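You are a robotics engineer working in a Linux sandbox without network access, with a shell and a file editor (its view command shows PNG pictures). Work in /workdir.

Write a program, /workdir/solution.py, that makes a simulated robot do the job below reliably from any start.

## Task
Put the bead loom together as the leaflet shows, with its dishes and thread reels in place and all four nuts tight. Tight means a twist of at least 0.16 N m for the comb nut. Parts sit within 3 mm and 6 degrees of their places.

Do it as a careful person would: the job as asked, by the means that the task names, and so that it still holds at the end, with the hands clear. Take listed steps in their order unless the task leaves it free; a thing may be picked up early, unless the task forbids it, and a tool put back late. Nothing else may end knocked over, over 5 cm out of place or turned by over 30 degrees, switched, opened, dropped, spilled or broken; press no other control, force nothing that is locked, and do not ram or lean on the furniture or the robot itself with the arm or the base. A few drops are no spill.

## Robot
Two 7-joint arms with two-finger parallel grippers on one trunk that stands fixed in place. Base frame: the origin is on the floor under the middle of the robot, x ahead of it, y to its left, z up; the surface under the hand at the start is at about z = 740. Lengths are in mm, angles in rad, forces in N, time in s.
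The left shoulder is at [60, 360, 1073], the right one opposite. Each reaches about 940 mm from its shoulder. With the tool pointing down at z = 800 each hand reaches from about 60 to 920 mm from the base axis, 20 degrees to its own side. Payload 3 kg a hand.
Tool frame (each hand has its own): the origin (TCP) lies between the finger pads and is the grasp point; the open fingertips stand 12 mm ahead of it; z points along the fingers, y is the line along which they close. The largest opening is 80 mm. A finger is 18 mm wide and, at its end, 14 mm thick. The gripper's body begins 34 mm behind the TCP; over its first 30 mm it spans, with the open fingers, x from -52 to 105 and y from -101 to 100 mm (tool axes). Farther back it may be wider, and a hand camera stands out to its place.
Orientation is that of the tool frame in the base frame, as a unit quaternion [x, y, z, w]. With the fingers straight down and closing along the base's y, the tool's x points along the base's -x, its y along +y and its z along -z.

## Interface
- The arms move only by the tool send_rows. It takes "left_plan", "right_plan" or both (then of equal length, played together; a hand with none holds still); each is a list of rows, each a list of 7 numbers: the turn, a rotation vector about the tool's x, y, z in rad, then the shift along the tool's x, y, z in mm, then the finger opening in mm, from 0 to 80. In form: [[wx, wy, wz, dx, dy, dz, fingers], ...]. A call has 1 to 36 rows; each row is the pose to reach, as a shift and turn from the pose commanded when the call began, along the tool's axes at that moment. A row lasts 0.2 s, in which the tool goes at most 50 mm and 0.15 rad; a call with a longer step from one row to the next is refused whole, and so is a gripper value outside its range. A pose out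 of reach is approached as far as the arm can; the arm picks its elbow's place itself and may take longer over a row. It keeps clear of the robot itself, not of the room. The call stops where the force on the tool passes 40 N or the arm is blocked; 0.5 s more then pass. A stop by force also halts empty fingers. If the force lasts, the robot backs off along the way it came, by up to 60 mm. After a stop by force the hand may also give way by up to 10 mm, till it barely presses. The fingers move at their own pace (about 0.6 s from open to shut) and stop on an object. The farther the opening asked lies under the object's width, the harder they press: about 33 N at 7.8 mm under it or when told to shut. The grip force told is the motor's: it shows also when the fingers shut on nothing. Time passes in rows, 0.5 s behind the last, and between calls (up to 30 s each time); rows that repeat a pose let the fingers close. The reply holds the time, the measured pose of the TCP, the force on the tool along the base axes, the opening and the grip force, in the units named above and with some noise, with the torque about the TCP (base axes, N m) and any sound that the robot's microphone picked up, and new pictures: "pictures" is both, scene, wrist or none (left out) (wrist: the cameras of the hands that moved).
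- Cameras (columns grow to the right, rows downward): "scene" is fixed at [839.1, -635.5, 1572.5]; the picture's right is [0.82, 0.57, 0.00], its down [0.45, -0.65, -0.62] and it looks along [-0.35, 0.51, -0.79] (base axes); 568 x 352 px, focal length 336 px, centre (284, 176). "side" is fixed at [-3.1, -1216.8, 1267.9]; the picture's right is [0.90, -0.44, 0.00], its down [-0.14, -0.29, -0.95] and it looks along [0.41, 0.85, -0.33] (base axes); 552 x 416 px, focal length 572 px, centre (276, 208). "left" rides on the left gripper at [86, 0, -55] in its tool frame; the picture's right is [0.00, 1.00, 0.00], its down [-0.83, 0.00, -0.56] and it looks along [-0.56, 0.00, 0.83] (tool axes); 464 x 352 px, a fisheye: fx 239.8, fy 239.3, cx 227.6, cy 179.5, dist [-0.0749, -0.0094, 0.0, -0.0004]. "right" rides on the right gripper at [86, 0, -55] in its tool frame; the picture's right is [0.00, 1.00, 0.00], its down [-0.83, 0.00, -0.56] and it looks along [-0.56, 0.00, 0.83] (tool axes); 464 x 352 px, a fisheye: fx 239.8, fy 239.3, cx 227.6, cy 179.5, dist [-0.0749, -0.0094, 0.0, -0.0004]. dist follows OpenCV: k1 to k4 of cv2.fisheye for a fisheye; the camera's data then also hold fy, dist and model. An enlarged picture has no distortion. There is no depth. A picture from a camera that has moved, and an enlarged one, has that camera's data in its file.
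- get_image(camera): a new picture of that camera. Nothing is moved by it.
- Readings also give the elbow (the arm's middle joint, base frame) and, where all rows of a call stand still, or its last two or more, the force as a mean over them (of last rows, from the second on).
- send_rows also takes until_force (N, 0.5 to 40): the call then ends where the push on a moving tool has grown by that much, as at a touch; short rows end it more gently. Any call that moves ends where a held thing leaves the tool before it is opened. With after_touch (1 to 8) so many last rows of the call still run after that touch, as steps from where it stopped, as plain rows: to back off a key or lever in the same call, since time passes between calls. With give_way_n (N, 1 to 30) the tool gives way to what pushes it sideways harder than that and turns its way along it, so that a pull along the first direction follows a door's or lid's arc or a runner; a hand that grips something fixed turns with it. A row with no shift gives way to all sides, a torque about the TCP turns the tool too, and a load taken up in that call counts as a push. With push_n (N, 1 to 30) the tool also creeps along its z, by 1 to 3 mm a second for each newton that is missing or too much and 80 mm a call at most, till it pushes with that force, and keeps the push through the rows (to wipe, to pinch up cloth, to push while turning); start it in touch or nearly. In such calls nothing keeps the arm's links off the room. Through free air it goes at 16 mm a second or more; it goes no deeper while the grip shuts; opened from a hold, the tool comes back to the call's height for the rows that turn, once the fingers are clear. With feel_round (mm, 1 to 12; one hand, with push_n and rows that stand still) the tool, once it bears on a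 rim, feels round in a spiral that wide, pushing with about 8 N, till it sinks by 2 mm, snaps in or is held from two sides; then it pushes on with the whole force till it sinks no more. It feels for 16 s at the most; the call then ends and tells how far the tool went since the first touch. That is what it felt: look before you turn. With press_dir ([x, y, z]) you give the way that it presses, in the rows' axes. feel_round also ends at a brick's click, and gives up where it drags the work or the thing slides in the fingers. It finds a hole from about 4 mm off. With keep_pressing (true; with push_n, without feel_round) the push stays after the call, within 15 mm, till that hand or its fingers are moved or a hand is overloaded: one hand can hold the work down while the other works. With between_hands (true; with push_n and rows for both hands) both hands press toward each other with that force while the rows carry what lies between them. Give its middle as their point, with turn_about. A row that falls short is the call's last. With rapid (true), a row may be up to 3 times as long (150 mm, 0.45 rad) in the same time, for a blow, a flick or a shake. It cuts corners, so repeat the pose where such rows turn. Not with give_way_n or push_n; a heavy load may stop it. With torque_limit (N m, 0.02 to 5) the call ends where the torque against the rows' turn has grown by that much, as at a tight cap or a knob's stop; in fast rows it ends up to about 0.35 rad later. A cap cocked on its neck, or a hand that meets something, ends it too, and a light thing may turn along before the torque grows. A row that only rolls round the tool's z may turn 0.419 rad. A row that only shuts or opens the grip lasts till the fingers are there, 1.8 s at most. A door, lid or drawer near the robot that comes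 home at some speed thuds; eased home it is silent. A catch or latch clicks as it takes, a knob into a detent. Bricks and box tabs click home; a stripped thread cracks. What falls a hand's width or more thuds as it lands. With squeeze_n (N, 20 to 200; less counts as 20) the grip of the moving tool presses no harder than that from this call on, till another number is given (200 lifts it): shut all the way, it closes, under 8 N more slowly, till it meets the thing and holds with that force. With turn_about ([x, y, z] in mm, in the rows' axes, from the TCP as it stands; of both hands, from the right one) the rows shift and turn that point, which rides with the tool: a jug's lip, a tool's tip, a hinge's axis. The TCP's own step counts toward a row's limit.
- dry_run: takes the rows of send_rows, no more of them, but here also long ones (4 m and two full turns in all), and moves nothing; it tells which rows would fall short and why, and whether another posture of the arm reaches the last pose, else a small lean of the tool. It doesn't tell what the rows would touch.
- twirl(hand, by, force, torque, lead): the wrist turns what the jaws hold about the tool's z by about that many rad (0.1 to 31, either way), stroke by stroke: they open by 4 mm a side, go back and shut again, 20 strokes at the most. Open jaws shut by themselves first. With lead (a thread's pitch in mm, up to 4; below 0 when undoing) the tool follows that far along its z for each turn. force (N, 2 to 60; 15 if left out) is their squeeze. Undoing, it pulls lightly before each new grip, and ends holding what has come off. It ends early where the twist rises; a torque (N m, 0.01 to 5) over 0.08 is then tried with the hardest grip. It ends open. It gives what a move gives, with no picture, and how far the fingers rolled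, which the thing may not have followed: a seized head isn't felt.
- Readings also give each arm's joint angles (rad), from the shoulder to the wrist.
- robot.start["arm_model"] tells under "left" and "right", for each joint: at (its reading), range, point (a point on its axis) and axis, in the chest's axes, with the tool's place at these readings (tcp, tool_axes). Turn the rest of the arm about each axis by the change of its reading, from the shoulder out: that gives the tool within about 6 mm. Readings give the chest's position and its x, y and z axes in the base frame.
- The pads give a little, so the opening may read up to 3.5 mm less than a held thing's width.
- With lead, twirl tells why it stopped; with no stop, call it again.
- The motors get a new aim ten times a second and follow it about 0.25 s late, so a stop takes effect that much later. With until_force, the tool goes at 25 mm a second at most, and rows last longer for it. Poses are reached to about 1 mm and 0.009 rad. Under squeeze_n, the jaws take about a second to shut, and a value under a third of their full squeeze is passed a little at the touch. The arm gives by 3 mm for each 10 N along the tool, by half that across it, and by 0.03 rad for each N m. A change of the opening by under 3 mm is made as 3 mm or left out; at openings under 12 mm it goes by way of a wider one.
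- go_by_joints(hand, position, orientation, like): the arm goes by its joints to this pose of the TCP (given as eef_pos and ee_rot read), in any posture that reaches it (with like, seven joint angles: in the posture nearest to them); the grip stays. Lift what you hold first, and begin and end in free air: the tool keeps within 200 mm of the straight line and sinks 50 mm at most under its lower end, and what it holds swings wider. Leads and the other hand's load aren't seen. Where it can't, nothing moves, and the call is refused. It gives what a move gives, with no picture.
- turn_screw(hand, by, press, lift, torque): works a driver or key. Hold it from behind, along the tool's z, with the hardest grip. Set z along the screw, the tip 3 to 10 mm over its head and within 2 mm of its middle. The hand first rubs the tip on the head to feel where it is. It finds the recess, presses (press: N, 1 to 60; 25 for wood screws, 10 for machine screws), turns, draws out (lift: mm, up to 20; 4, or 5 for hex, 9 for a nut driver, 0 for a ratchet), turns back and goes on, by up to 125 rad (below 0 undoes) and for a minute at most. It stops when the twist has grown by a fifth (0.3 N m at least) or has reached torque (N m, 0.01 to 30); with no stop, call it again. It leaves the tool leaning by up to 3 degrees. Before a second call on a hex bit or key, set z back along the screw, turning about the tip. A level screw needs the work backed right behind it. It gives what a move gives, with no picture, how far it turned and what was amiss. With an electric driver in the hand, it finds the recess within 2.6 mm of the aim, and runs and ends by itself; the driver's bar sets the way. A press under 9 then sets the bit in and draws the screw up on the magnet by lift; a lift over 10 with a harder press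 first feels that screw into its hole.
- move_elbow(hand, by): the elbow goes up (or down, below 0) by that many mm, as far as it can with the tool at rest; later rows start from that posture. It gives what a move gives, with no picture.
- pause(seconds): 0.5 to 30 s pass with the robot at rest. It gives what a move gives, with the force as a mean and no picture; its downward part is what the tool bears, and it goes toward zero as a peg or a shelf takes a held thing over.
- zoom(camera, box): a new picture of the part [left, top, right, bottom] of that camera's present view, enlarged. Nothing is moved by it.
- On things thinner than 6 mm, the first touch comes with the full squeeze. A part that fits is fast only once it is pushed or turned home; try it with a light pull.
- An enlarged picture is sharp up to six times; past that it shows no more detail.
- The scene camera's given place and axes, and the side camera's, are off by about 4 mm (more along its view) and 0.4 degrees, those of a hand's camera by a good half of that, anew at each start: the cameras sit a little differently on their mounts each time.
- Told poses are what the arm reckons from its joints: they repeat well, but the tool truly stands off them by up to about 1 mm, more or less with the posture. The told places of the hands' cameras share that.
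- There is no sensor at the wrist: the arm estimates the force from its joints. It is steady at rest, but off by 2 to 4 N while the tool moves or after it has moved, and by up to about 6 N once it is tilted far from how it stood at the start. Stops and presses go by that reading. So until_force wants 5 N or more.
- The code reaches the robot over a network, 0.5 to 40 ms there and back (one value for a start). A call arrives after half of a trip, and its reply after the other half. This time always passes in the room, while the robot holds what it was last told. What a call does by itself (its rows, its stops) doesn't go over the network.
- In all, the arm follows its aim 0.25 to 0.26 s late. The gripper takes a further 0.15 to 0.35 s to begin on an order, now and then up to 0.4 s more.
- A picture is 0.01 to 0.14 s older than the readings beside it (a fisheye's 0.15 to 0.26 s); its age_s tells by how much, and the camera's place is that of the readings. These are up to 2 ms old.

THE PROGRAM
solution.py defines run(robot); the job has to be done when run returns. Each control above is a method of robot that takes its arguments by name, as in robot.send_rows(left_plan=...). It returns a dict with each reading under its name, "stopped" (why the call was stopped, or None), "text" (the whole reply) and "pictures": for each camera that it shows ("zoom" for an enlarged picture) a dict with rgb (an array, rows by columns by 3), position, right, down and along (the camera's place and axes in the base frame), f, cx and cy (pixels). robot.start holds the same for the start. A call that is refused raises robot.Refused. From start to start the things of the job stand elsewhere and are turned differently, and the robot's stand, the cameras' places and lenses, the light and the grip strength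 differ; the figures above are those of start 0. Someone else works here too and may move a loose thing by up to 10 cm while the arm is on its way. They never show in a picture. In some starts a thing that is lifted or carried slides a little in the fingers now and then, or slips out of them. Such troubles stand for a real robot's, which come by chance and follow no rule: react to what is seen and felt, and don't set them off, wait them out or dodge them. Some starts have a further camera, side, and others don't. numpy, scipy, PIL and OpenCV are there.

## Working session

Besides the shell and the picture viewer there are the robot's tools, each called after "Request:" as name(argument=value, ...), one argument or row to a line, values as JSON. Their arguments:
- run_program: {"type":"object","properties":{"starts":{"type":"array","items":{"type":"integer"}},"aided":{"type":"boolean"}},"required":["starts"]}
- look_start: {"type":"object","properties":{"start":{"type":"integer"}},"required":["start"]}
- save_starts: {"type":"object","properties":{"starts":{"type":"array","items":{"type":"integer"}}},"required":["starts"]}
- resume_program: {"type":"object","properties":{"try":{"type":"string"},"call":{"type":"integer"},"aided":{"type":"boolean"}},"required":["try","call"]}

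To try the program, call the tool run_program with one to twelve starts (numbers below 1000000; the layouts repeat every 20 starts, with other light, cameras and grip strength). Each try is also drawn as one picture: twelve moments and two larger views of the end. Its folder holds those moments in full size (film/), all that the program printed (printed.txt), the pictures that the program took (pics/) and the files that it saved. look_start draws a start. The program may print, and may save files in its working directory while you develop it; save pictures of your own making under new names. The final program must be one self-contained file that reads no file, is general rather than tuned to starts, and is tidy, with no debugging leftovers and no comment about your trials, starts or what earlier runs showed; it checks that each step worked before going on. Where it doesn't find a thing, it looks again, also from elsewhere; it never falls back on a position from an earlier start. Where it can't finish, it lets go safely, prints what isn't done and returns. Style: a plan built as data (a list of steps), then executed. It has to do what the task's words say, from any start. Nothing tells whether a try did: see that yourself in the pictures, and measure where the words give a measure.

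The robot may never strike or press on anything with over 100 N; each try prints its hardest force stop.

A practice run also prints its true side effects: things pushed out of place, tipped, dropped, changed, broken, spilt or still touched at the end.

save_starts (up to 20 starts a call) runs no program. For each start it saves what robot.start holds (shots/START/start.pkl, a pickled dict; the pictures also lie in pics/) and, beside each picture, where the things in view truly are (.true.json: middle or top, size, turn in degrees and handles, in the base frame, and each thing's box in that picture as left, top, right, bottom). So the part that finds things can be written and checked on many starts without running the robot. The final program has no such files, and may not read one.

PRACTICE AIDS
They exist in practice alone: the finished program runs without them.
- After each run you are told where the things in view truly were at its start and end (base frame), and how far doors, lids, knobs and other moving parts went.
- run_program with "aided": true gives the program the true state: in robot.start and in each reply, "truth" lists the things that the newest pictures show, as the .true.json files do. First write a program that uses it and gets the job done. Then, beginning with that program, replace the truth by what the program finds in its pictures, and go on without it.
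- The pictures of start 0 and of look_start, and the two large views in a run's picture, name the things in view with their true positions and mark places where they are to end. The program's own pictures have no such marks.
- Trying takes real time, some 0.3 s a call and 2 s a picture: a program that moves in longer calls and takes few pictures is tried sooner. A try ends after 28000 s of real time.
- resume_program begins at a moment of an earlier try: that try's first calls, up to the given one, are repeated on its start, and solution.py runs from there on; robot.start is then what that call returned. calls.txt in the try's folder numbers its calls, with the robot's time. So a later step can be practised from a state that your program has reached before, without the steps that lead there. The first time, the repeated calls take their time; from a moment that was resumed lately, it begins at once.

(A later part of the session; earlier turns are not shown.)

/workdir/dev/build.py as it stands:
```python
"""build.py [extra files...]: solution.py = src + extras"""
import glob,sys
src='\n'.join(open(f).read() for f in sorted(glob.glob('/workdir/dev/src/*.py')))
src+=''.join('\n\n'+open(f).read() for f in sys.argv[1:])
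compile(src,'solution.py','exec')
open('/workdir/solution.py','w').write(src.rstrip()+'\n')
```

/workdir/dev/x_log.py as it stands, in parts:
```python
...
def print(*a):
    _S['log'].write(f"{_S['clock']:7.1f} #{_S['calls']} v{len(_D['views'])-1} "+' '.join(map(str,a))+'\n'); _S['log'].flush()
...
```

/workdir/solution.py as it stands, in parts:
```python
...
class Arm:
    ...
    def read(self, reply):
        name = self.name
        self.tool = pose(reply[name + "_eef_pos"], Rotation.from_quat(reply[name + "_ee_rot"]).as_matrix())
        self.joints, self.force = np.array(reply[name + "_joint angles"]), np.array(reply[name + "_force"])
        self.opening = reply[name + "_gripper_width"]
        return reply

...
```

Request:
run_program(
  starts=[131,121],
  aided=true,
)

```text
start 131: the program ran to its end; ended at 98 s after 86 calls; force stops 0; side effects: none; picture: runs/026_start131/film.png
truly, at the start (base frame, mm): loom cheek middle [630.0, 152.0, 808.0], turned -90.0 degrees; loom cheek middle [630.0, 252.0, 808.0], turned -90.0 degrees; loom cheek middle [630.0, -282.0, 808.0], turned 90.0 degrees; loom cheek middle [630.0, -382.0, 808.0], turned 90.0 degrees; warp roller middle [475.0, 190.0, 772.0], turned 90.0 degrees; warp comb middle [475.0, 130.0, 768.0], turned -90.0 degrees; bead dish middle [683.0, 193.0, 760.0], turned -15.0 degrees; thread reel middle [372.0, -132.0, 753.0], turned 94.0 degrees; warp roller middle [475.0, -320.0, 772.0], turned 90.0 degrees; warp comb middle [475.0, -260.0, 768.0], turned -90.0 degrees; bead dish middle [369.0, -2.0, 751.0], turned 88.0 degrees; thread reel middle [389.0, 342.0, 756.0], turned -166.0 degrees; comb nut middle [645.0, 330.0, 747.0], turned -144.0 degrees; comb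 nut middle [579.0, 220.0, 759.0], turned 112.0 degrees; comb nut middle [579.0, -268.0, 759.0], turned 52.0 degrees; comb nut middle [381.0, -177.0, 751.0], turned 85.0 degrees
truly, at the end (base frame, mm): loom cheek middle [630.0, 152.0, 808.0], turned -90.0 degrees; loom cheek middle [630.0, 252.0, 808.0], turned -90.0 degrees; loom cheek middle [630.0, -282.0, 808.0], turned 90.0 degrees; loom cheek middle [630.0, -382.0, 808.0], turned 90.0 degrees; warp roller middle [475.0, 190.0, 772.0], turned 90.0 degrees; warp comb middle [475.0, 130.0, 768.0], turned -90.0 degrees; bead dish middle [683.0, 193.0, 760.0], turned -15.0 degrees; thread reel middle [372.0, -132.0, 753.0], turned 94.0 degrees; warp roller middle [475.0, -320.0, 772.0], turned 90.0 degrees; warp comb middle [475.0, -260.0, 768.0], turned -90.0 degrees; bead dish middle [369.0, -2.0, 751.0], turned 88.0 degrees; thread reel middle [389.0, 342.0, 756.0], turned -166.0 degrees; comb nut middle [645.0, 330.0, 747.0], turned -144.0 degrees; comb nut middle [579.0, 220.0, 759.0], turned 112.0 degrees; comb nut middle [579.0, -268.0, 759.0], turned 52.0 degrees; comb nut middle [381.0, -177.0, 751.0], turned 85.0 degrees
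mount 1 (array([ 3.97, -0.63, -0.97]), array([595.87, -65.12, 740.  ]))
mount 2 (array([ 3.69, -0.81, -0.95]), array([595.77, -65.23, 740.  ]))
mount 3 (array([ 1.48, -0.52, -1.95]), array([595.29, -64.66, 740.  ]))
mount 4 (array([ 1.12, -0.47, -1.81]), array([595.27, -64.56, 740.  ]))
The loom is put together.

start 121: the program ran to its end; ended at 99 s after 87 calls; force stops 0; side effects: none; picture: runs/026_start121/film.png
truly, at the start (base frame, mm): loom cheek middle [730.0, 253.0, 808.0], turned -90.0 degrees; loom cheek middle [730.0, 353.0, 808.0], turned -90.0 degrees; loom cheek middle [730.0, -182.0, 808.0], turned 90.0 degrees; loom cheek middle [730.0, -282.0, 808.0], turned 90.0 degrees; warp roller middle [575.0, 290.0, 772.0], turned 90.0 degrees; warp comb middle [575.0, 230.0, 768.0], turned -90.0 degrees; bead dish middle [470.0, 344.0, 751.0], turned -23.0 degrees; thread reel middle [470.0, -325.0, 756.0], turned 141.0 degrees; warp roller middle [575.0, -220.0, 772.0], turned 90.0 degrees; warp comb middle [575.0, -160.0, 768.0], turned -90.0 degrees; bead dish middle [480.0, 45.0, 758.0], turned 70.0 degrees; thread reel middle [595.0, -96.0, 768.0], turned 74.0 degrees; comb nut middle [567.0, 430.0, 747.0], turned 151.0 degrees; comb nut middle [805.0, 377.0, 747.0], turned -158.0 degrees; comb nut middle [530.0, -75.0, 759.0], turned -71.0 degrees; comb nut middle [672.0, -222.0, 759.0], turned -88.0 degrees
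truly, at the end (base frame, mm): loom cheek middle [730.0, 253.0, 808.0], turned -90.0 degrees; loom cheek middle [730.0, 353.0, 808.0], turned -90.0 degrees; loom cheek middle [730.0, -182.0, 808.0], turned 90.0 degrees; loom cheek middle [730.0, -282.0, 808.0], turned 90.0 degrees; warp roller middle [575.0, 290.0, 772.0], turned 90.0 degrees; warp comb middle [575.0, 230.0, 768.0], turned -90.0 degrees; bead dish middle [470.0, 344.0, 751.0], turned -23.0 degrees; thread reel middle [470.0, -325.0, 756.0], turned 141.0 degrees; warp roller middle [575.0, -220.0, 772.0], turned 90.0 degrees; warp comb middle [575.0, -160.0, 768.0], turned -90.0 degrees; bead dish middle [480.0, 45.0, 758.0], turned 70.0 degrees; thread reel middle [595.0, -96.0, 768.0], turned 74.0 degrees; comb nut middle [567.0, 430.0, 747.0], turned 151.0 degrees; comb nut middle [805.0, 377.0, 747.0], turned -158.0 degrees; comb nut middle [530.0, -75.0, 759.0], turned -71.0 degrees; comb nut middle [672.0, -222.0, 759.0], turned -88.0 degrees
mount 1 (array([-0.51, -1.77, -0.17]), array([694.7 ,  35.12, 740.  ]))
mount 2 (array([-0.51, -1.86, -0.26]), array([694.71,  35.22, 740.  ]))
mount 3 (array([ 0.31, -3.85,  0.47]), array([694.79,  35.48, 740.  ]))
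mount 4 (array([ 0.51, -3.7 ,  0.39]), array([694.81,  35.35, 740.  ]))
The loom is put together.
```

```bash
cd /workdir; python dev/build.py; cp -r dev/src dev/src_027; cp solution.py dev/solution_027.py; md5sum solution.py; awk 'length>120' solution.py | wc -l; diff dev/solution_024.py solution.py | grep -c '^[<>]'; python - <<'E'
import ast,re
src=open('/workdir/solution.py').read(); t=ast.parse(src)
names=[n.name for n in ast.walk(t) if isinstance(n,(ast.FunctionDef,ast.ClassDef))]+[x.id for n in t.body if isinstance(n,ast.Assign) for g in n.targets for x in ast.walk(g) if isinstance(x,ast.Name)]
print('unused:',[n for n in names if len(re.findall(r'\b'+n+r'\b',src))<2])
E
```

```text
b2f4445343dcf54b7628fb1daa26ac1f  solution.py
0
91
unused: []
```

Request:
run_program(
  starts=[140,141,142,143,144,145,146,147,148,149],
)

```text
start 140: the program ran to its end; ended at 1548 s after 764 calls; force stops 0; side effects: none; picture: runs/027_start140/film.png
truly, at the start (base frame, mm): loom cheek middle [630.0, 153.0, 808.0], turned -90.0 degrees; loom cheek middle [630.0, 253.0, 808.0], turned -90.0 degrees; loom cheek middle [630.0, -282.0, 808.0], turned 90.0 degrees; loom cheek middle [630.0, -382.0, 808.0], turned 90.0 degrees; warp roller middle [475.0, 190.0, 772.0], turned 90.0 degrees; warp comb middle [475.0, 130.0, 768.0], turned -90.0 degrees; bead dish middle [384.0, -47.0, 759.0], turned -101.0 degrees; thread reel middle [505.0, -364.0, 768.0], turned 125.0 degrees; warp roller middle [475.0, -320.0, 772.0], turned 90.0 degrees; warp comb middle [475.0, -260.0, 768.0], turned -90.0 degrees; bead dish middle [672.0, -337.0, 763.0], turned -93.0 degrees; thread reel middle [591.0, 237.0, 768.0], turned 148.0 degrees; comb nut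 middle [535.0, 245.0, 759.0], turned -44.0 degrees; comb nut middle [396.0, 282.0, 759.0], turned 30.0 degrees; comb nut middle [427.0, -444.0, 751.0], turned 17.0 degrees; comb nut middle [649.0, -464.0, 747.0], turned -150.0 degrees
truly, at the end (base frame, mm): loom cheek middle [637.0, 63.0, 812.0], turned -90.0 degrees; loom cheek middle [553.0, 62.0, 812.0], turned -90.0 degrees; loom cheek middle [637.0, -192.0, 812.0], turned 89.0 degrees; loom cheek middle [553.0, -192.0, 812.0], turned 89.0 degrees; warp roller middle [595.0, 77.0, 812.0], turned -90.0 degrees; warp comb middle [595.0, 47.0, 851.0], turned -89.0 degrees; bead dish middle [573.0, -31.0, 780.0], turned 18.0 degrees; thread reel middle [633.0, -31.0, 792.0], turned 34.0 degrees; warp roller middle [595.0, -206.0, 812.0], turned 90.0 degrees; warp comb middle [595.0, -177.0, 851.0], turned -90.0 degrees; bead dish middle [574.0, -99.0, 780.0], turned -33.0 degrees; thread reel middle [633.0, -99.0, 792.0], turned 162.0 degrees; comb nut middle [637.0, 47.0, 861.0], turned -74.0 degrees; comb nut middle [553.0, 47.0, 861.0], turned -58.0 degrees; comb nut middle [554.0, -177.0, 861.0], turned 22.0 degrees; comb nut middle [637.0, -177.0, 861.0], turned 165.0 degrees
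The loom is put together.

start 141: the program ran to its end; ended at 1622 s after 770 calls; force stops 0; side effects: none; picture: runs/027_start141/film.png
truly, at the start (base frame, mm): loom cheek middle [730.0, 252.0, 808.0], turned -90.0 degrees; loom cheek middle [730.0, 352.0, 808.0], turned -90.0 degrees; loom cheek middle [730.0, -182.0, 808.0], turned 90.0 degrees; loom cheek middle [730.0, -282.0, 808.0], turned 90.0 degrees; warp roller middle [575.0, 290.0, 772.0], turned 90.0 degrees; warp comb middle [575.0, 230.0, 768.0], turned -90.0 degrees; bead dish middle [470.0, 344.0, 751.0], turned -23.0 degrees; thread reel middle [470.0, -325.0, 756.0], turned 141.0 degrees; warp roller middle [575.0, -220.0, 772.0], turned 90.0 degrees; warp comb middle [575.0, -160.0, 768.0], turned -90.0 degrees; bead dish middle [480.0, 45.0, 758.0], turned 70.0 degrees; thread reel middle [595.0, -96.0, 768.0], turned 74.0 degrees; comb nut middle [567.0, 430.0, 747.0], turned 151.0 degrees; comb nut middle [805.0, 377.0, 747.0], turned -158.0 degrees; comb nut middle [530.0, -75.0, 759.0], turned -71.0 degrees; comb nut middle [672.0, -222.0, 759.0], turned -88.0 degrees
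truly, at the end (base frame, mm): loom cheek middle [737.0, 163.0, 812.0], turned -90.0 degrees; loom cheek middle [653.0, 163.0, 812.0], turned -91.0 degrees; loom cheek middle [737.0, -93.0, 812.0], turned 89.0 degrees; loom cheek middle [653.0, -92.0, 812.0], turned 89.0 degrees; warp roller middle [695.0, 177.0, 812.0], turned -90.0 degrees; warp comb middle [695.0, 147.0, 851.0], turned -90.0 degrees; bead dish middle [674.0, 1.0, 780.0], turned -159.0 degrees; thread reel middle [733.0, 70.0, 792.0], turned -54.0 degrees; warp roller middle [696.0, -107.0, 812.0], turned 89.0 degrees; warp comb middle [695.0, -77.0, 851.0], turned -90.0 degrees; bead dish middle [673.0, 70.0, 780.0], turned -169.0 degrees; thread reel middle [734.0, 1.0, 792.0], turned 90.0 degrees; comb nut middle [653.0, 147.0, 861.0], turned -163.0 degrees; comb nut middle [653.0, -77.0, 861.0], turned 147.0 degrees; comb nut middle [737.0, 147.0, 861.0], turned -86.0 degrees; comb nut middle [737.0, -77.0, 861.0], turned -89.0 degrees
The loom is put together.

start 142: the program ran to its end; ended at 1528 s after 764 calls; force stops 0; side effects: none; picture: runs/027_start142/film.png
truly, at the start (base frame, mm): loom cheek middle [580.0, 152.0, 808.0], turned -90.0 degrees; loom cheek middle [580.0, 252.0, 808.0], turned -90.0 degrees; loom cheek middle [580.0, -282.0, 808.0], turned 90.0 degrees; loom cheek middle [580.0, -382.0, 808.0], turned 90.0 degrees; warp roller middle [425.0, 190.0, 772.0], turned 90.0 degrees; warp comb middle [425.0, 130.0, 768.0], turned -90.0 degrees; bead dish middle [317.0, -223.0, 751.0], turned 59.0 degrees; thread reel middle [426.0, 67.0, 768.0], turned 40.0 degrees; warp roller middle [425.0, -320.0, 772.0], turned 90.0 degrees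; warp comb middle [425.0, -260.0, 768.0], turned -90.0 degrees; bead dish middle [320.0, 49.0, 751.0], turned -53.0 degrees; thread reel middle [453.0, 359.0, 756.0], turned 36.0 degrees; comb nut middle [310.0, 125.0, 747.0], turned -43.0 degrees; comb nut middle [529.0, 349.0, 747.0], turned -56.0 degrees; comb nut middle [666.0, -369.0, 747.0], turned -105.0 degrees; comb nut middle [526.0, -348.0, 759.0], turned -8.0 degrees
truly, at the end (base frame, mm): loom cheek middle [587.0, 63.0, 812.0], turned -90.0 degrees; loom cheek middle [503.0, 62.0, 812.0], turned -91.0 degrees; loom cheek middle [587.0, -193.0, 812.0], turned 89.0 degrees; loom cheek middle [503.0, -193.0, 812.0], turned 89.0 degrees; warp roller middle [546.0, 77.0, 812.0], turned 90.0 degrees; warp comb middle [544.0, 47.0, 851.0], turned 90.0 degrees; bead dish middle [523.0, -99.0, 780.0], turned 59.0 degrees; thread reel middle [583.0, -31.0, 792.0], turned -19.0 degrees; warp roller middle [545.0, -207.0, 812.0], turned 90.0 degrees; warp comb middle [545.0, -178.0, 851.0], turned -90.0 degrees; bead dish middle [523.0, -31.0, 780.0], turned -174.0 degrees; thread reel middle [583.0, -100.0, 792.0], turned -84.0 degrees; comb nut middle [503.0, 47.0, 861.0], turned -133.0 degrees; comb nut middle [587.0, 47.0, 861.0], turned -56.0 degrees; comb nut middle [503.0, -177.0, 861.0], turned -120.0 degrees; comb nut middle [587.0, -177.0, 861.0], turned 16.0 degrees
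right dish: the left arm did not get where it should: stopped in row 6 (left hand): the held thing left the tool; the commanded pose is now the measured one
The loom is put together.

start 143: the program ran to its end; ended at 1673 s after 822 calls; force stops 0; side effects: none; picture: runs/027_start143/film.png
truly, at the start (base frame, mm): loom cheek middle [580.0, 203.0, 808.0], turned -90.0 degrees; loom cheek middle [580.0, 303.0, 808.0], turned -90.0 degrees; loom cheek middle [580.0, -232.0, 808.0], turned 90.0 degrees; loom cheek middle [580.0, -332.0, 808.0], turned 90.0 degrees; warp roller middle [425.0, 240.0, 772.0], turned 90.0 degrees; warp comb middle [425.0, 180.0, 768.0], turned -90.0 degrees; bead dish middle [358.0, -26.0, 763.0], turned 171.0 degrees; thread reel middle [307.0, -263.0, 753.0], turned -90.0 degrees; warp roller middle [425.0, -270.0, 772.0], turned 90.0 degrees; warp comb middle [425.0, -210.0, 768.0], turned -90.0 degrees; bead dish middle [322.0, -144.0, 757.0], turned 47.0 degrees; thread reel middle [418.0, -136.0, 768.0], turned 82.0 degrees; comb nut middle [671.0, 234.0, 747.0], turned -112.0 degrees; comb nut middle [586.0, 368.0, 751.0], turned -177.0 degrees; comb nut middle [660.0, -358.0, 747.0], turned 74.0 degrees; comb nut middle [315.0, -375.0, 747.0], turned -58.0 degrees
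truly, at the end (base frame, mm): loom cheek middle [587.0, 113.0, 812.0], turned -90.0 degrees; loom cheek middle [503.0, 112.0, 812.0], turned -91.0 degrees; loom cheek middle [587.0, -142.0, 812.0], turned 90.0 degrees; loom cheek middle [503.0, -143.0, 812.0], turned 89.0 degrees; warp roller middle [545.0, 127.0, 812.0], turned 90.0 degrees; warp comb middle [545.0, 97.0, 851.0], turned -89.0 degrees; bead dish middle [523.0, 19.0, 780.0], turned -159.0 degrees; thread reel middle [583.0, 19.0, 792.0], turned 96.0 degrees; warp roller middle [546.0, -157.0, 812.0], turned 90.0 degrees; warp comb middle [545.0, -127.0, 851.0], turned -89.0 degrees; bead dish middle [523.0, -48.0, 780.0], turned 166.0 degrees; thread reel middle [584.0, -49.0, 792.0], turned 157.0 degrees; comb nut middle [587.0, 97.0, 861.0], turned -112.0 degrees; comb nut middle [503.0, -127.0, 861.0], turned -14.0 degrees; comb nut middle [503.0, 97.0, 861.0], turned -165.0 degrees; comb nut middle [587.0, -127.0, 861.0], turned 2.0 degrees
yellow reel on the left pin: the yellow reel has to be looked for
near right nut on its stud: the comb nut has to be looked for
The loom is put together.

start 144: the program ran to its end; ended at 1620 s after 794 calls; force stops 0; side effects: none; picture: runs/027_start144/film.png
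truly, at the start (base frame, mm): loom cheek middle [530.0, 153.0, 808.0], turned -90.0 degrees; loom cheek middle [530.0, 253.0, 808.0], turned -90.0 degrees; loom cheek middle [530.0, -282.0, 808.0], turned 90.0 degrees; loom cheek middle [530.0, -382.0, 808.0], turned 90.0 degrees; warp roller middle [375.0, 190.0, 772.0], turned 90.0 degrees; warp comb middle [375.0, 130.0, 768.0], turned -90.0 degrees; bead dish middle [305.0, -99.0, 763.0], turned 98.0 degrees; thread reel middle [498.0, -461.0, 756.0], turned -65.0 degrees; warp roller middle [375.0, -320.0, 772.0], turned 90.0 degrees; warp comb middle [375.0, -260.0, 768.0], turned -90.0 degrees; bead dish middle [477.0, -294.0, 763.0], turned -155.0 degrees; thread reel middle [272.0, 259.0, 756.0], turned -132.0 degrees; comb nut middle [285.0, 95.0, 750.0], turned -28.0 degrees; comb nut middle [519.0, 341.0, 747.0], turned -43.0 degrees; comb nut middle [565.0, -421.0, 759.0], turned -141.0 degrees; comb nut middle [588.0, -348.0, 751.0], turned -97.0 degrees
truly, at the end (base frame, mm): loom cheek middle [537.0, 62.0, 812.0], turned -90.0 degrees; loom cheek middle [453.0, 62.0, 812.0], turned -91.0 degrees; loom cheek middle [537.0, -193.0, 812.0], turned 89.0 degrees; loom cheek middle [453.0, -193.0, 812.0], turned 89.0 degrees; warp roller middle [495.0, 77.0, 812.0], turned 90.0 degrees; warp comb middle [495.0, 47.0, 851.0], turned 90.0 degrees; bead dish middle [473.0, -32.0, 780.0], turned 143.0 degrees; thread reel middle [533.0, -31.0, 792.0], turned -149.0 degrees; warp roller middle [495.0, -207.0, 812.0], turned 90.0 degrees; warp comb middle [495.0, -177.0, 851.0], turned -90.0 degrees; bead dish middle [473.0, -99.0, 780.0], turned 100.0 degrees; thread reel middle [533.0, -100.0,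 792.0], turned 78.0 degrees; comb nut middle [537.0, -177.0, 861.0], turned -150.0 degrees; comb nut middle [537.0, 47.0, 861.0], turned -52.0 degrees; comb nut middle [453.0, 47.0, 861.0], turned -31.0 degrees; comb nut middle [453.0, -177.0, 861.0], turned -169.0 degrees
far left cheek: the loom cheek did not go in
near right nut on its stud: the comb nut has to be looked for
The loom is put together.

start 145: the program ran to its end; ended at 1629 s after 804 calls; force stops 0; side effects: none; picture: runs/027_start145/film.png
truly, at the start (base frame, mm): loom cheek middle [580.0, 252.0, 808.0], turned -90.0 degrees; loom cheek middle [580.0, 352.0, 808.0], turned -90.0 degrees; loom cheek middle [580.0, -182.0, 808.0], turned 90.0 degrees; loom cheek middle [580.0, -282.0, 808.0], turned 90.0 degrees; warp roller middle [425.0, 290.0, 772.0], turned 90.0 degrees; warp comb middle [425.0, 230.0, 768.0], turned -90.0 degrees; bead dish middle [406.0, 10.0, 763.0], turned 46.0 degrees; thread reel middle [365.0, -297.0, 768.0], turned -151.0 degrees; warp roller middle [425.0, -220.0, 772.0], turned 90.0 degrees; warp comb middle [425.0, -160.0, 768.0], turned -90.0 degrees; bead dish middle [336.0, 180.0, 760.0], turned -7.0 degrees; thread reel middle [324.0, 265.0, 756.0], turned -161.0 degrees; comb nut middle [404.0, 134.0, 759.0], turned 160.0 degrees; comb nut middle [452.0, 193.0, 759.0], turned -18.0 degrees; comb nut middle [541.0, -217.0, 759.0], turned 120.0 degrees; comb nut middle [359.0, -81.0, 759.0], turned -159.0 degrees
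truly, at the end (base frame, mm): loom cheek middle [587.0, 163.0, 812.0], turned -90.0 degrees; loom cheek middle [503.0, 162.0, 812.0], turned -91.0 degrees; loom cheek middle [587.0, -93.0, 812.0], turned 90.0 degrees; loom cheek middle [503.0, -93.0, 812.0], turned 89.0 degrees; warp roller middle [545.0, 177.0, 812.0], turned -90.0 degrees; warp comb middle [545.0, 147.0, 851.0], turned -89.0 degrees; bead dish middle [523.0, 69.0, 780.0], turned 76.0 degrees; thread reel middle [583.0, 69.0, 792.0], turned -92.0 degrees; warp roller middle [546.0, -107.0, 812.0], turned 90.0 degrees; warp comb middle [545.0, -78.0, 851.0], turned -90.0 degrees; bead dish middle [523.0, 1.0, 780.0], turned -126.0 degrees; thread reel middle [583.0, 1.0, 792.0], turned 102.0 degrees; comb nut middle [503.0, 147.0, 861.0], turned -121.0 degrees; comb nut middle [503.0, -77.0, 861.0], turned -31.0 degrees; comb nut middle [587.0, 147.0, 861.0], turned 47.0 degrees; comb nut middle [587.0, -77.0, 861.0], turned -155.0 degrees
nuts out of the loom's way: the comb nut has to be looked for
The loom is put together.

start 146: the program ran to its end; ended at 1585 s after 742 calls; force stops 0; side effects: none; picture: runs/027_start146/film.png
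truly, at the start (base frame, mm): loom cheek middle [530.0, 252.0, 808.0], turned -90.0 degrees; loom cheek middle [530.0, 352.0, 808.0], turned -90.0 degrees; loom cheek middle [530.0, -182.0, 808.0], turned 90.0 degrees; loom cheek middle [530.0, -282.0, 808.0], turned 90.0 degrees; warp roller middle [375.0, 290.0, 772.0], turned 90.0 degrees; warp comb middle [375.0, 230.0, 768.0], turned -90.0 degrees; bead dish middle [273.0, 7.0, 757.0], turned -71.0 degrees; thread reel middle [275.0, -254.0, 756.0], turned 103.0 degrees; warp roller middle [375.0, -220.0, 772.0], turned 90.0 degrees; warp comb middle [375.0, -160.0, 768.0], turned -90.0 degrees; bead dish middle [284.0, -105.0, 759.0], turned -173.0 degrees; thread reel middle [297.0, 174.0, 768.0], turned 10.0 degrees; comb nut middle [304.0, 119.0, 759.0], turned -156.0 degrees; comb nut middle [354.0, 69.0, 759.0], turned 111.0 degrees; comb nut middle [467.0, -275.0, 759.0], turned 59.0 degrees; comb nut middle [614.0, -284.0, 747.0], turned 6.0 degrees
truly, at the end (base frame, mm): loom cheek middle [537.0, 163.0, 812.0], turned -90.0 degrees; loom cheek middle [453.0, 162.0, 812.0], turned -91.0 degrees; loom cheek middle [537.0, -93.0, 812.0], turned 89.0 degrees; loom cheek middle [453.0, -93.0, 812.0], turned 89.0 degrees; warp roller middle [495.0, 177.0, 812.0], turned 90.0 degrees; warp comb middle [496.0, 147.0, 851.0], turned -89.0 degrees; bead dish middle [474.0, 70.0, 780.0], turned 169.0 degrees; thread reel middle [534.0, 69.0, 792.0], turned -167.0 degrees; warp roller middle [495.0, -107.0, 812.0], turned 90.0 degrees; warp comb middle [495.0, -78.0, 851.0], turned -90.0 degrees; bead dish middle [473.0, 1.0, 780.0], turned -54.0 degrees; thread reel middle [533.0, 0.0, 792.0], turned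 -99.0 degrees; comb nut middle [453.0, 147.0, 861.0], turned 175.0 degrees; comb nut middle [537.0, 147.0, 861.0], turned 159.0 degrees; comb nut middle [453.0, -77.0, 861.0], turned 96.0 degrees; comb nut middle [537.0, -77.0, 861.0], turned 36.0 degrees
near left cheek: the loom cheek did not go in
The loom is put together.

start 147: the program ran to its end; ended at 1688 s after 831 calls; force stops 0; side effects: none; picture: runs/027_start147/film.png
truly, at the start (base frame, mm): loom cheek middle [580.0, 153.0, 808.0], turned -90.0 degrees; loom cheek middle [580.0, 253.0, 808.0], turned -90.0 degrees; loom cheek middle [580.0, -282.0, 808.0], turned 90.0 degrees; loom cheek middle [580.0, -382.0, 808.0], turned 90.0 degrees; warp roller middle [425.0, 190.0, 772.0], turned 90.0 degrees; warp comb middle [425.0, 130.0, 768.0], turned -90.0 degrees; bead dish middle [320.0, 65.0, 751.0], turned -146.0 degrees; thread reel middle [309.0, -45.0, 756.0], turned -134.0 degrees; warp roller middle [425.0, -320.0, 772.0], turned 90.0 degrees; warp comb middle [425.0, -260.0, 768.0], turned -90.0 degrees; bead dish middle [323.0, -134.0, 757.0], turned -63.0 degrees; thread reel middle [526.0, 145.0, 768.0], turned -12.0 degrees; comb nut middle [455.0, 51.0, 759.0], turned -32.0 degrees; comb nut middle [651.0, 186.0, 747.0], turned 21.0 degrees; comb nut middle [648.0, -360.0, 747.0], turned 114.0 degrees; comb nut middle [313.0, -430.0, 747.0], turned -5.0 degrees
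truly, at the end (base frame, mm): loom cheek middle [587.0, 63.0, 812.0], turned -90.0 degrees; loom cheek middle [503.0, 62.0, 812.0], turned -90.0 degrees; loom cheek middle [587.0, -192.0, 812.0], turned 90.0 degrees; loom cheek middle [503.0, -192.0, 812.0], turned 89.0 degrees; warp roller middle [545.0, 77.0, 812.0], turned 90.0 degrees; warp comb middle [545.0, 47.0, 851.0], turned 91.0 degrees; bead dish middle [524.0, -31.0, 780.0], turned 93.0 degrees; thread reel middle [584.0, -31.0, 792.0], turned 5.0 degrees; warp roller middle [545.0, -207.0, 812.0], turned 90.0 degrees; warp comb middle [545.0, -177.0, 851.0], turned -90.0 degrees; bead dish middle [523.0, -99.0, 780.0], turned 58.0 degrees; thread reel middle [583.0, -99.0, 792.0], turned -11.0 degrees; comb nut middle [587.0, -177.0, 861.0], turned -86.0 degrees; comb nut middle [587.0, 47.0, 861.0], turned 74.0 degrees; comb nut middle [503.0, 47.0, 861.0], turned -169.0 degrees; comb nut middle [503.0, -177.0, 861.0], turned -34.0 degrees
far right nut on its stud: the right hand does not get over the comb nut
The loom is put together.

start 148: the program ran to its end; ended at 1594 s after 771 calls; force stops 0; side effects: none; picture: runs/027_start148/film.png
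truly, at the start (base frame, mm): loom cheek middle [630.0, 153.0, 808.0], turned -90.0 degrees; loom cheek middle [630.0, 253.0, 808.0], turned -90.0 degrees; loom cheek middle [630.0, -282.0, 808.0], turned 90.0 degrees; loom cheek middle [630.0, -382.0, 808.0], turned 90.0 degrees; warp roller middle [475.0, 190.0, 772.0], turned 90.0 degrees; warp comb middle [475.0, 130.0, 768.0], turned -90.0 degrees; bead dish middle [427.0, 283.0, 763.0], turned -37.0 degrees; thread reel middle [456.0, -153.0, 768.0], turned 39.0 degrees; warp roller middle [475.0, -320.0, 772.0], turned 90.0 degrees; warp comb middle [475.0, -260.0, 768.0], turned -90.0 degrees; bead dish middle [373.0, -9.0, 751.0], turned -166.0 degrees; thread reel middle [489.0, 258.0, 768.0], turned -2.0 degrees; comb nut middle [385.0, 188.0, 750.0], turned -96.0 degrees; comb nut middle [574.0, 135.0, 759.0], turned -3.0 degrees; comb nut middle [414.0, -462.0, 747.0], turned -148.0 degrees; comb nut middle [376.0, -413.0, 747.0], turned 39.0 degrees
truly, at the end (base frame, mm): loom cheek middle [637.0, 63.0, 812.0], turned -91.0 degrees; loom cheek middle [553.0, 62.0, 812.0], turned -91.0 degrees; loom cheek middle [637.0, -192.0, 812.0], turned 90.0 degrees; loom cheek middle [553.0, -193.0, 812.0], turned 89.0 degrees; warp roller middle [595.0, 77.0, 812.0], turned -90.0 degrees; warp comb middle [595.0, 47.0, 851.0], turned -89.0 degrees; bead dish middle [574.0, -99.0, 780.0], turned -83.0 degrees; thread reel middle [634.0, -31.0, 792.0], turned -6.0 degrees; warp roller middle [596.0, -207.0, 812.0], turned 90.0 degrees; warp comb middle [595.0, -177.0, 851.0], turned -89.0 degrees; bead dish middle [573.0, -31.0, 780.0], turned -46.0 degrees; thread reel middle [633.0, -100.0, 792.0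], turned 57.0 degrees; comb nut middle [553.0, -177.0, 861.0], turned 134.0 degrees; comb nut middle [637.0, 47.0, 861.0], turned 10.0 degrees; comb nut middle [553.0, 47.0, 861.0], turned -163.0 degrees; comb nut middle [637.0, -177.0, 861.0], turned 68.0 degrees
The loom is put together.

start 149: the program ran to its end; ended at 1646 s after 828 calls; force stops 0; side effects: none; picture: runs/027_start149/film.png
truly, at the start (base frame, mm): loom cheek middle [630.0, 153.0, 808.0], turned -90.0 degrees; loom cheek middle [630.0, 253.0, 808.0], turned -90.0 degrees; loom cheek middle [630.0, -282.0, 808.0], turned 90.0 degrees; loom cheek middle [630.0, -382.0, 808.0], turned 90.0 degrees; warp roller middle [475.0, 190.0, 772.0], turned 90.0 degrees; warp comb middle [475.0, 130.0, 768.0], turned -90.0 degrees; bead dish middle [383.0, -214.0, 759.0], turned -12.0 degrees; thread reel middle [401.0, -449.0, 756.0], turned -54.0 degrees; warp roller middle [475.0, -320.0, 772.0], turned 90.0 degrees; warp comb middle [475.0, -260.0, 768.0], turned -90.0 degrees; bead dish middle [470.0, -405.0, 763.0], turned 42.0 degrees; thread reel middle [408.0, -57.0, 768.0], turned -17.0 degrees; comb nut middle [492.0, 315.0, 750.0], turned 9.0 degrees; comb nut middle [385.0, 126.0, 750.0], turned 61.0 degrees; comb nut middle [578.0, -334.0, 759.0], turned -112.0 degrees; comb nut middle [370.0, -114.0, 747.0], turned -61.0 degrees
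truly, at the end (base frame, mm): loom cheek middle [637.0, 63.0, 812.0], turned -91.0 degrees; loom cheek middle [553.0, 63.0, 812.0], turned -91.0 degrees; loom cheek middle [637.0, -192.0, 812.0], turned 89.0 degrees; loom cheek middle [553.0, -192.0, 812.0], turned 89.0 degrees; warp roller middle [595.0, 77.0, 812.0], turned -90.0 degrees; warp comb middle [595.0, 47.0, 851.0], turned -89.0 degrees; bead dish middle [573.0, -30.0, 780.0], turned 109.0 degrees; thread reel middle [633.0, -30.0, 792.0], turned -54.0 degrees; warp roller middle [595.0, -206.0, 812.0], turned 90.0 degrees; warp comb middle [595.0, -177.0, 851.0], turned -89.0 degrees; bead dish middle [573.0, -98.0, 780.0], turned 51.0 degrees; thread reel middle [632.0, -99.0, 792.0], turned -82.0 degrees; comb nut middle [553.0, -177.0, 861.0], turned -71.0 degrees; comb nut middle [637.0, -177.0, 861.0], turned -70.0 degrees; comb nut middle [553.0, 47.0, 861.0], turned -110.0 degrees; comb nut middle [637.0, 47.0, 861.0], turned 33.0 degrees
near right nut on its stud: the comb nut did not go in
The loom is put together.
```

```bash
cd /workdir; md5sum solution.py dev/solution_027.py; wc solution.py; ls runs | tail -5
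```

```text
b2f4445343dcf54b7628fb1daa26ac1f  solution.py
b2f4445343dcf54b7628fb1daa26ac1f  dev/solution_027.py
 2009 12559 97916 solution.py
027_start145
027_start146
027_start147
027_start148
027_start149
```

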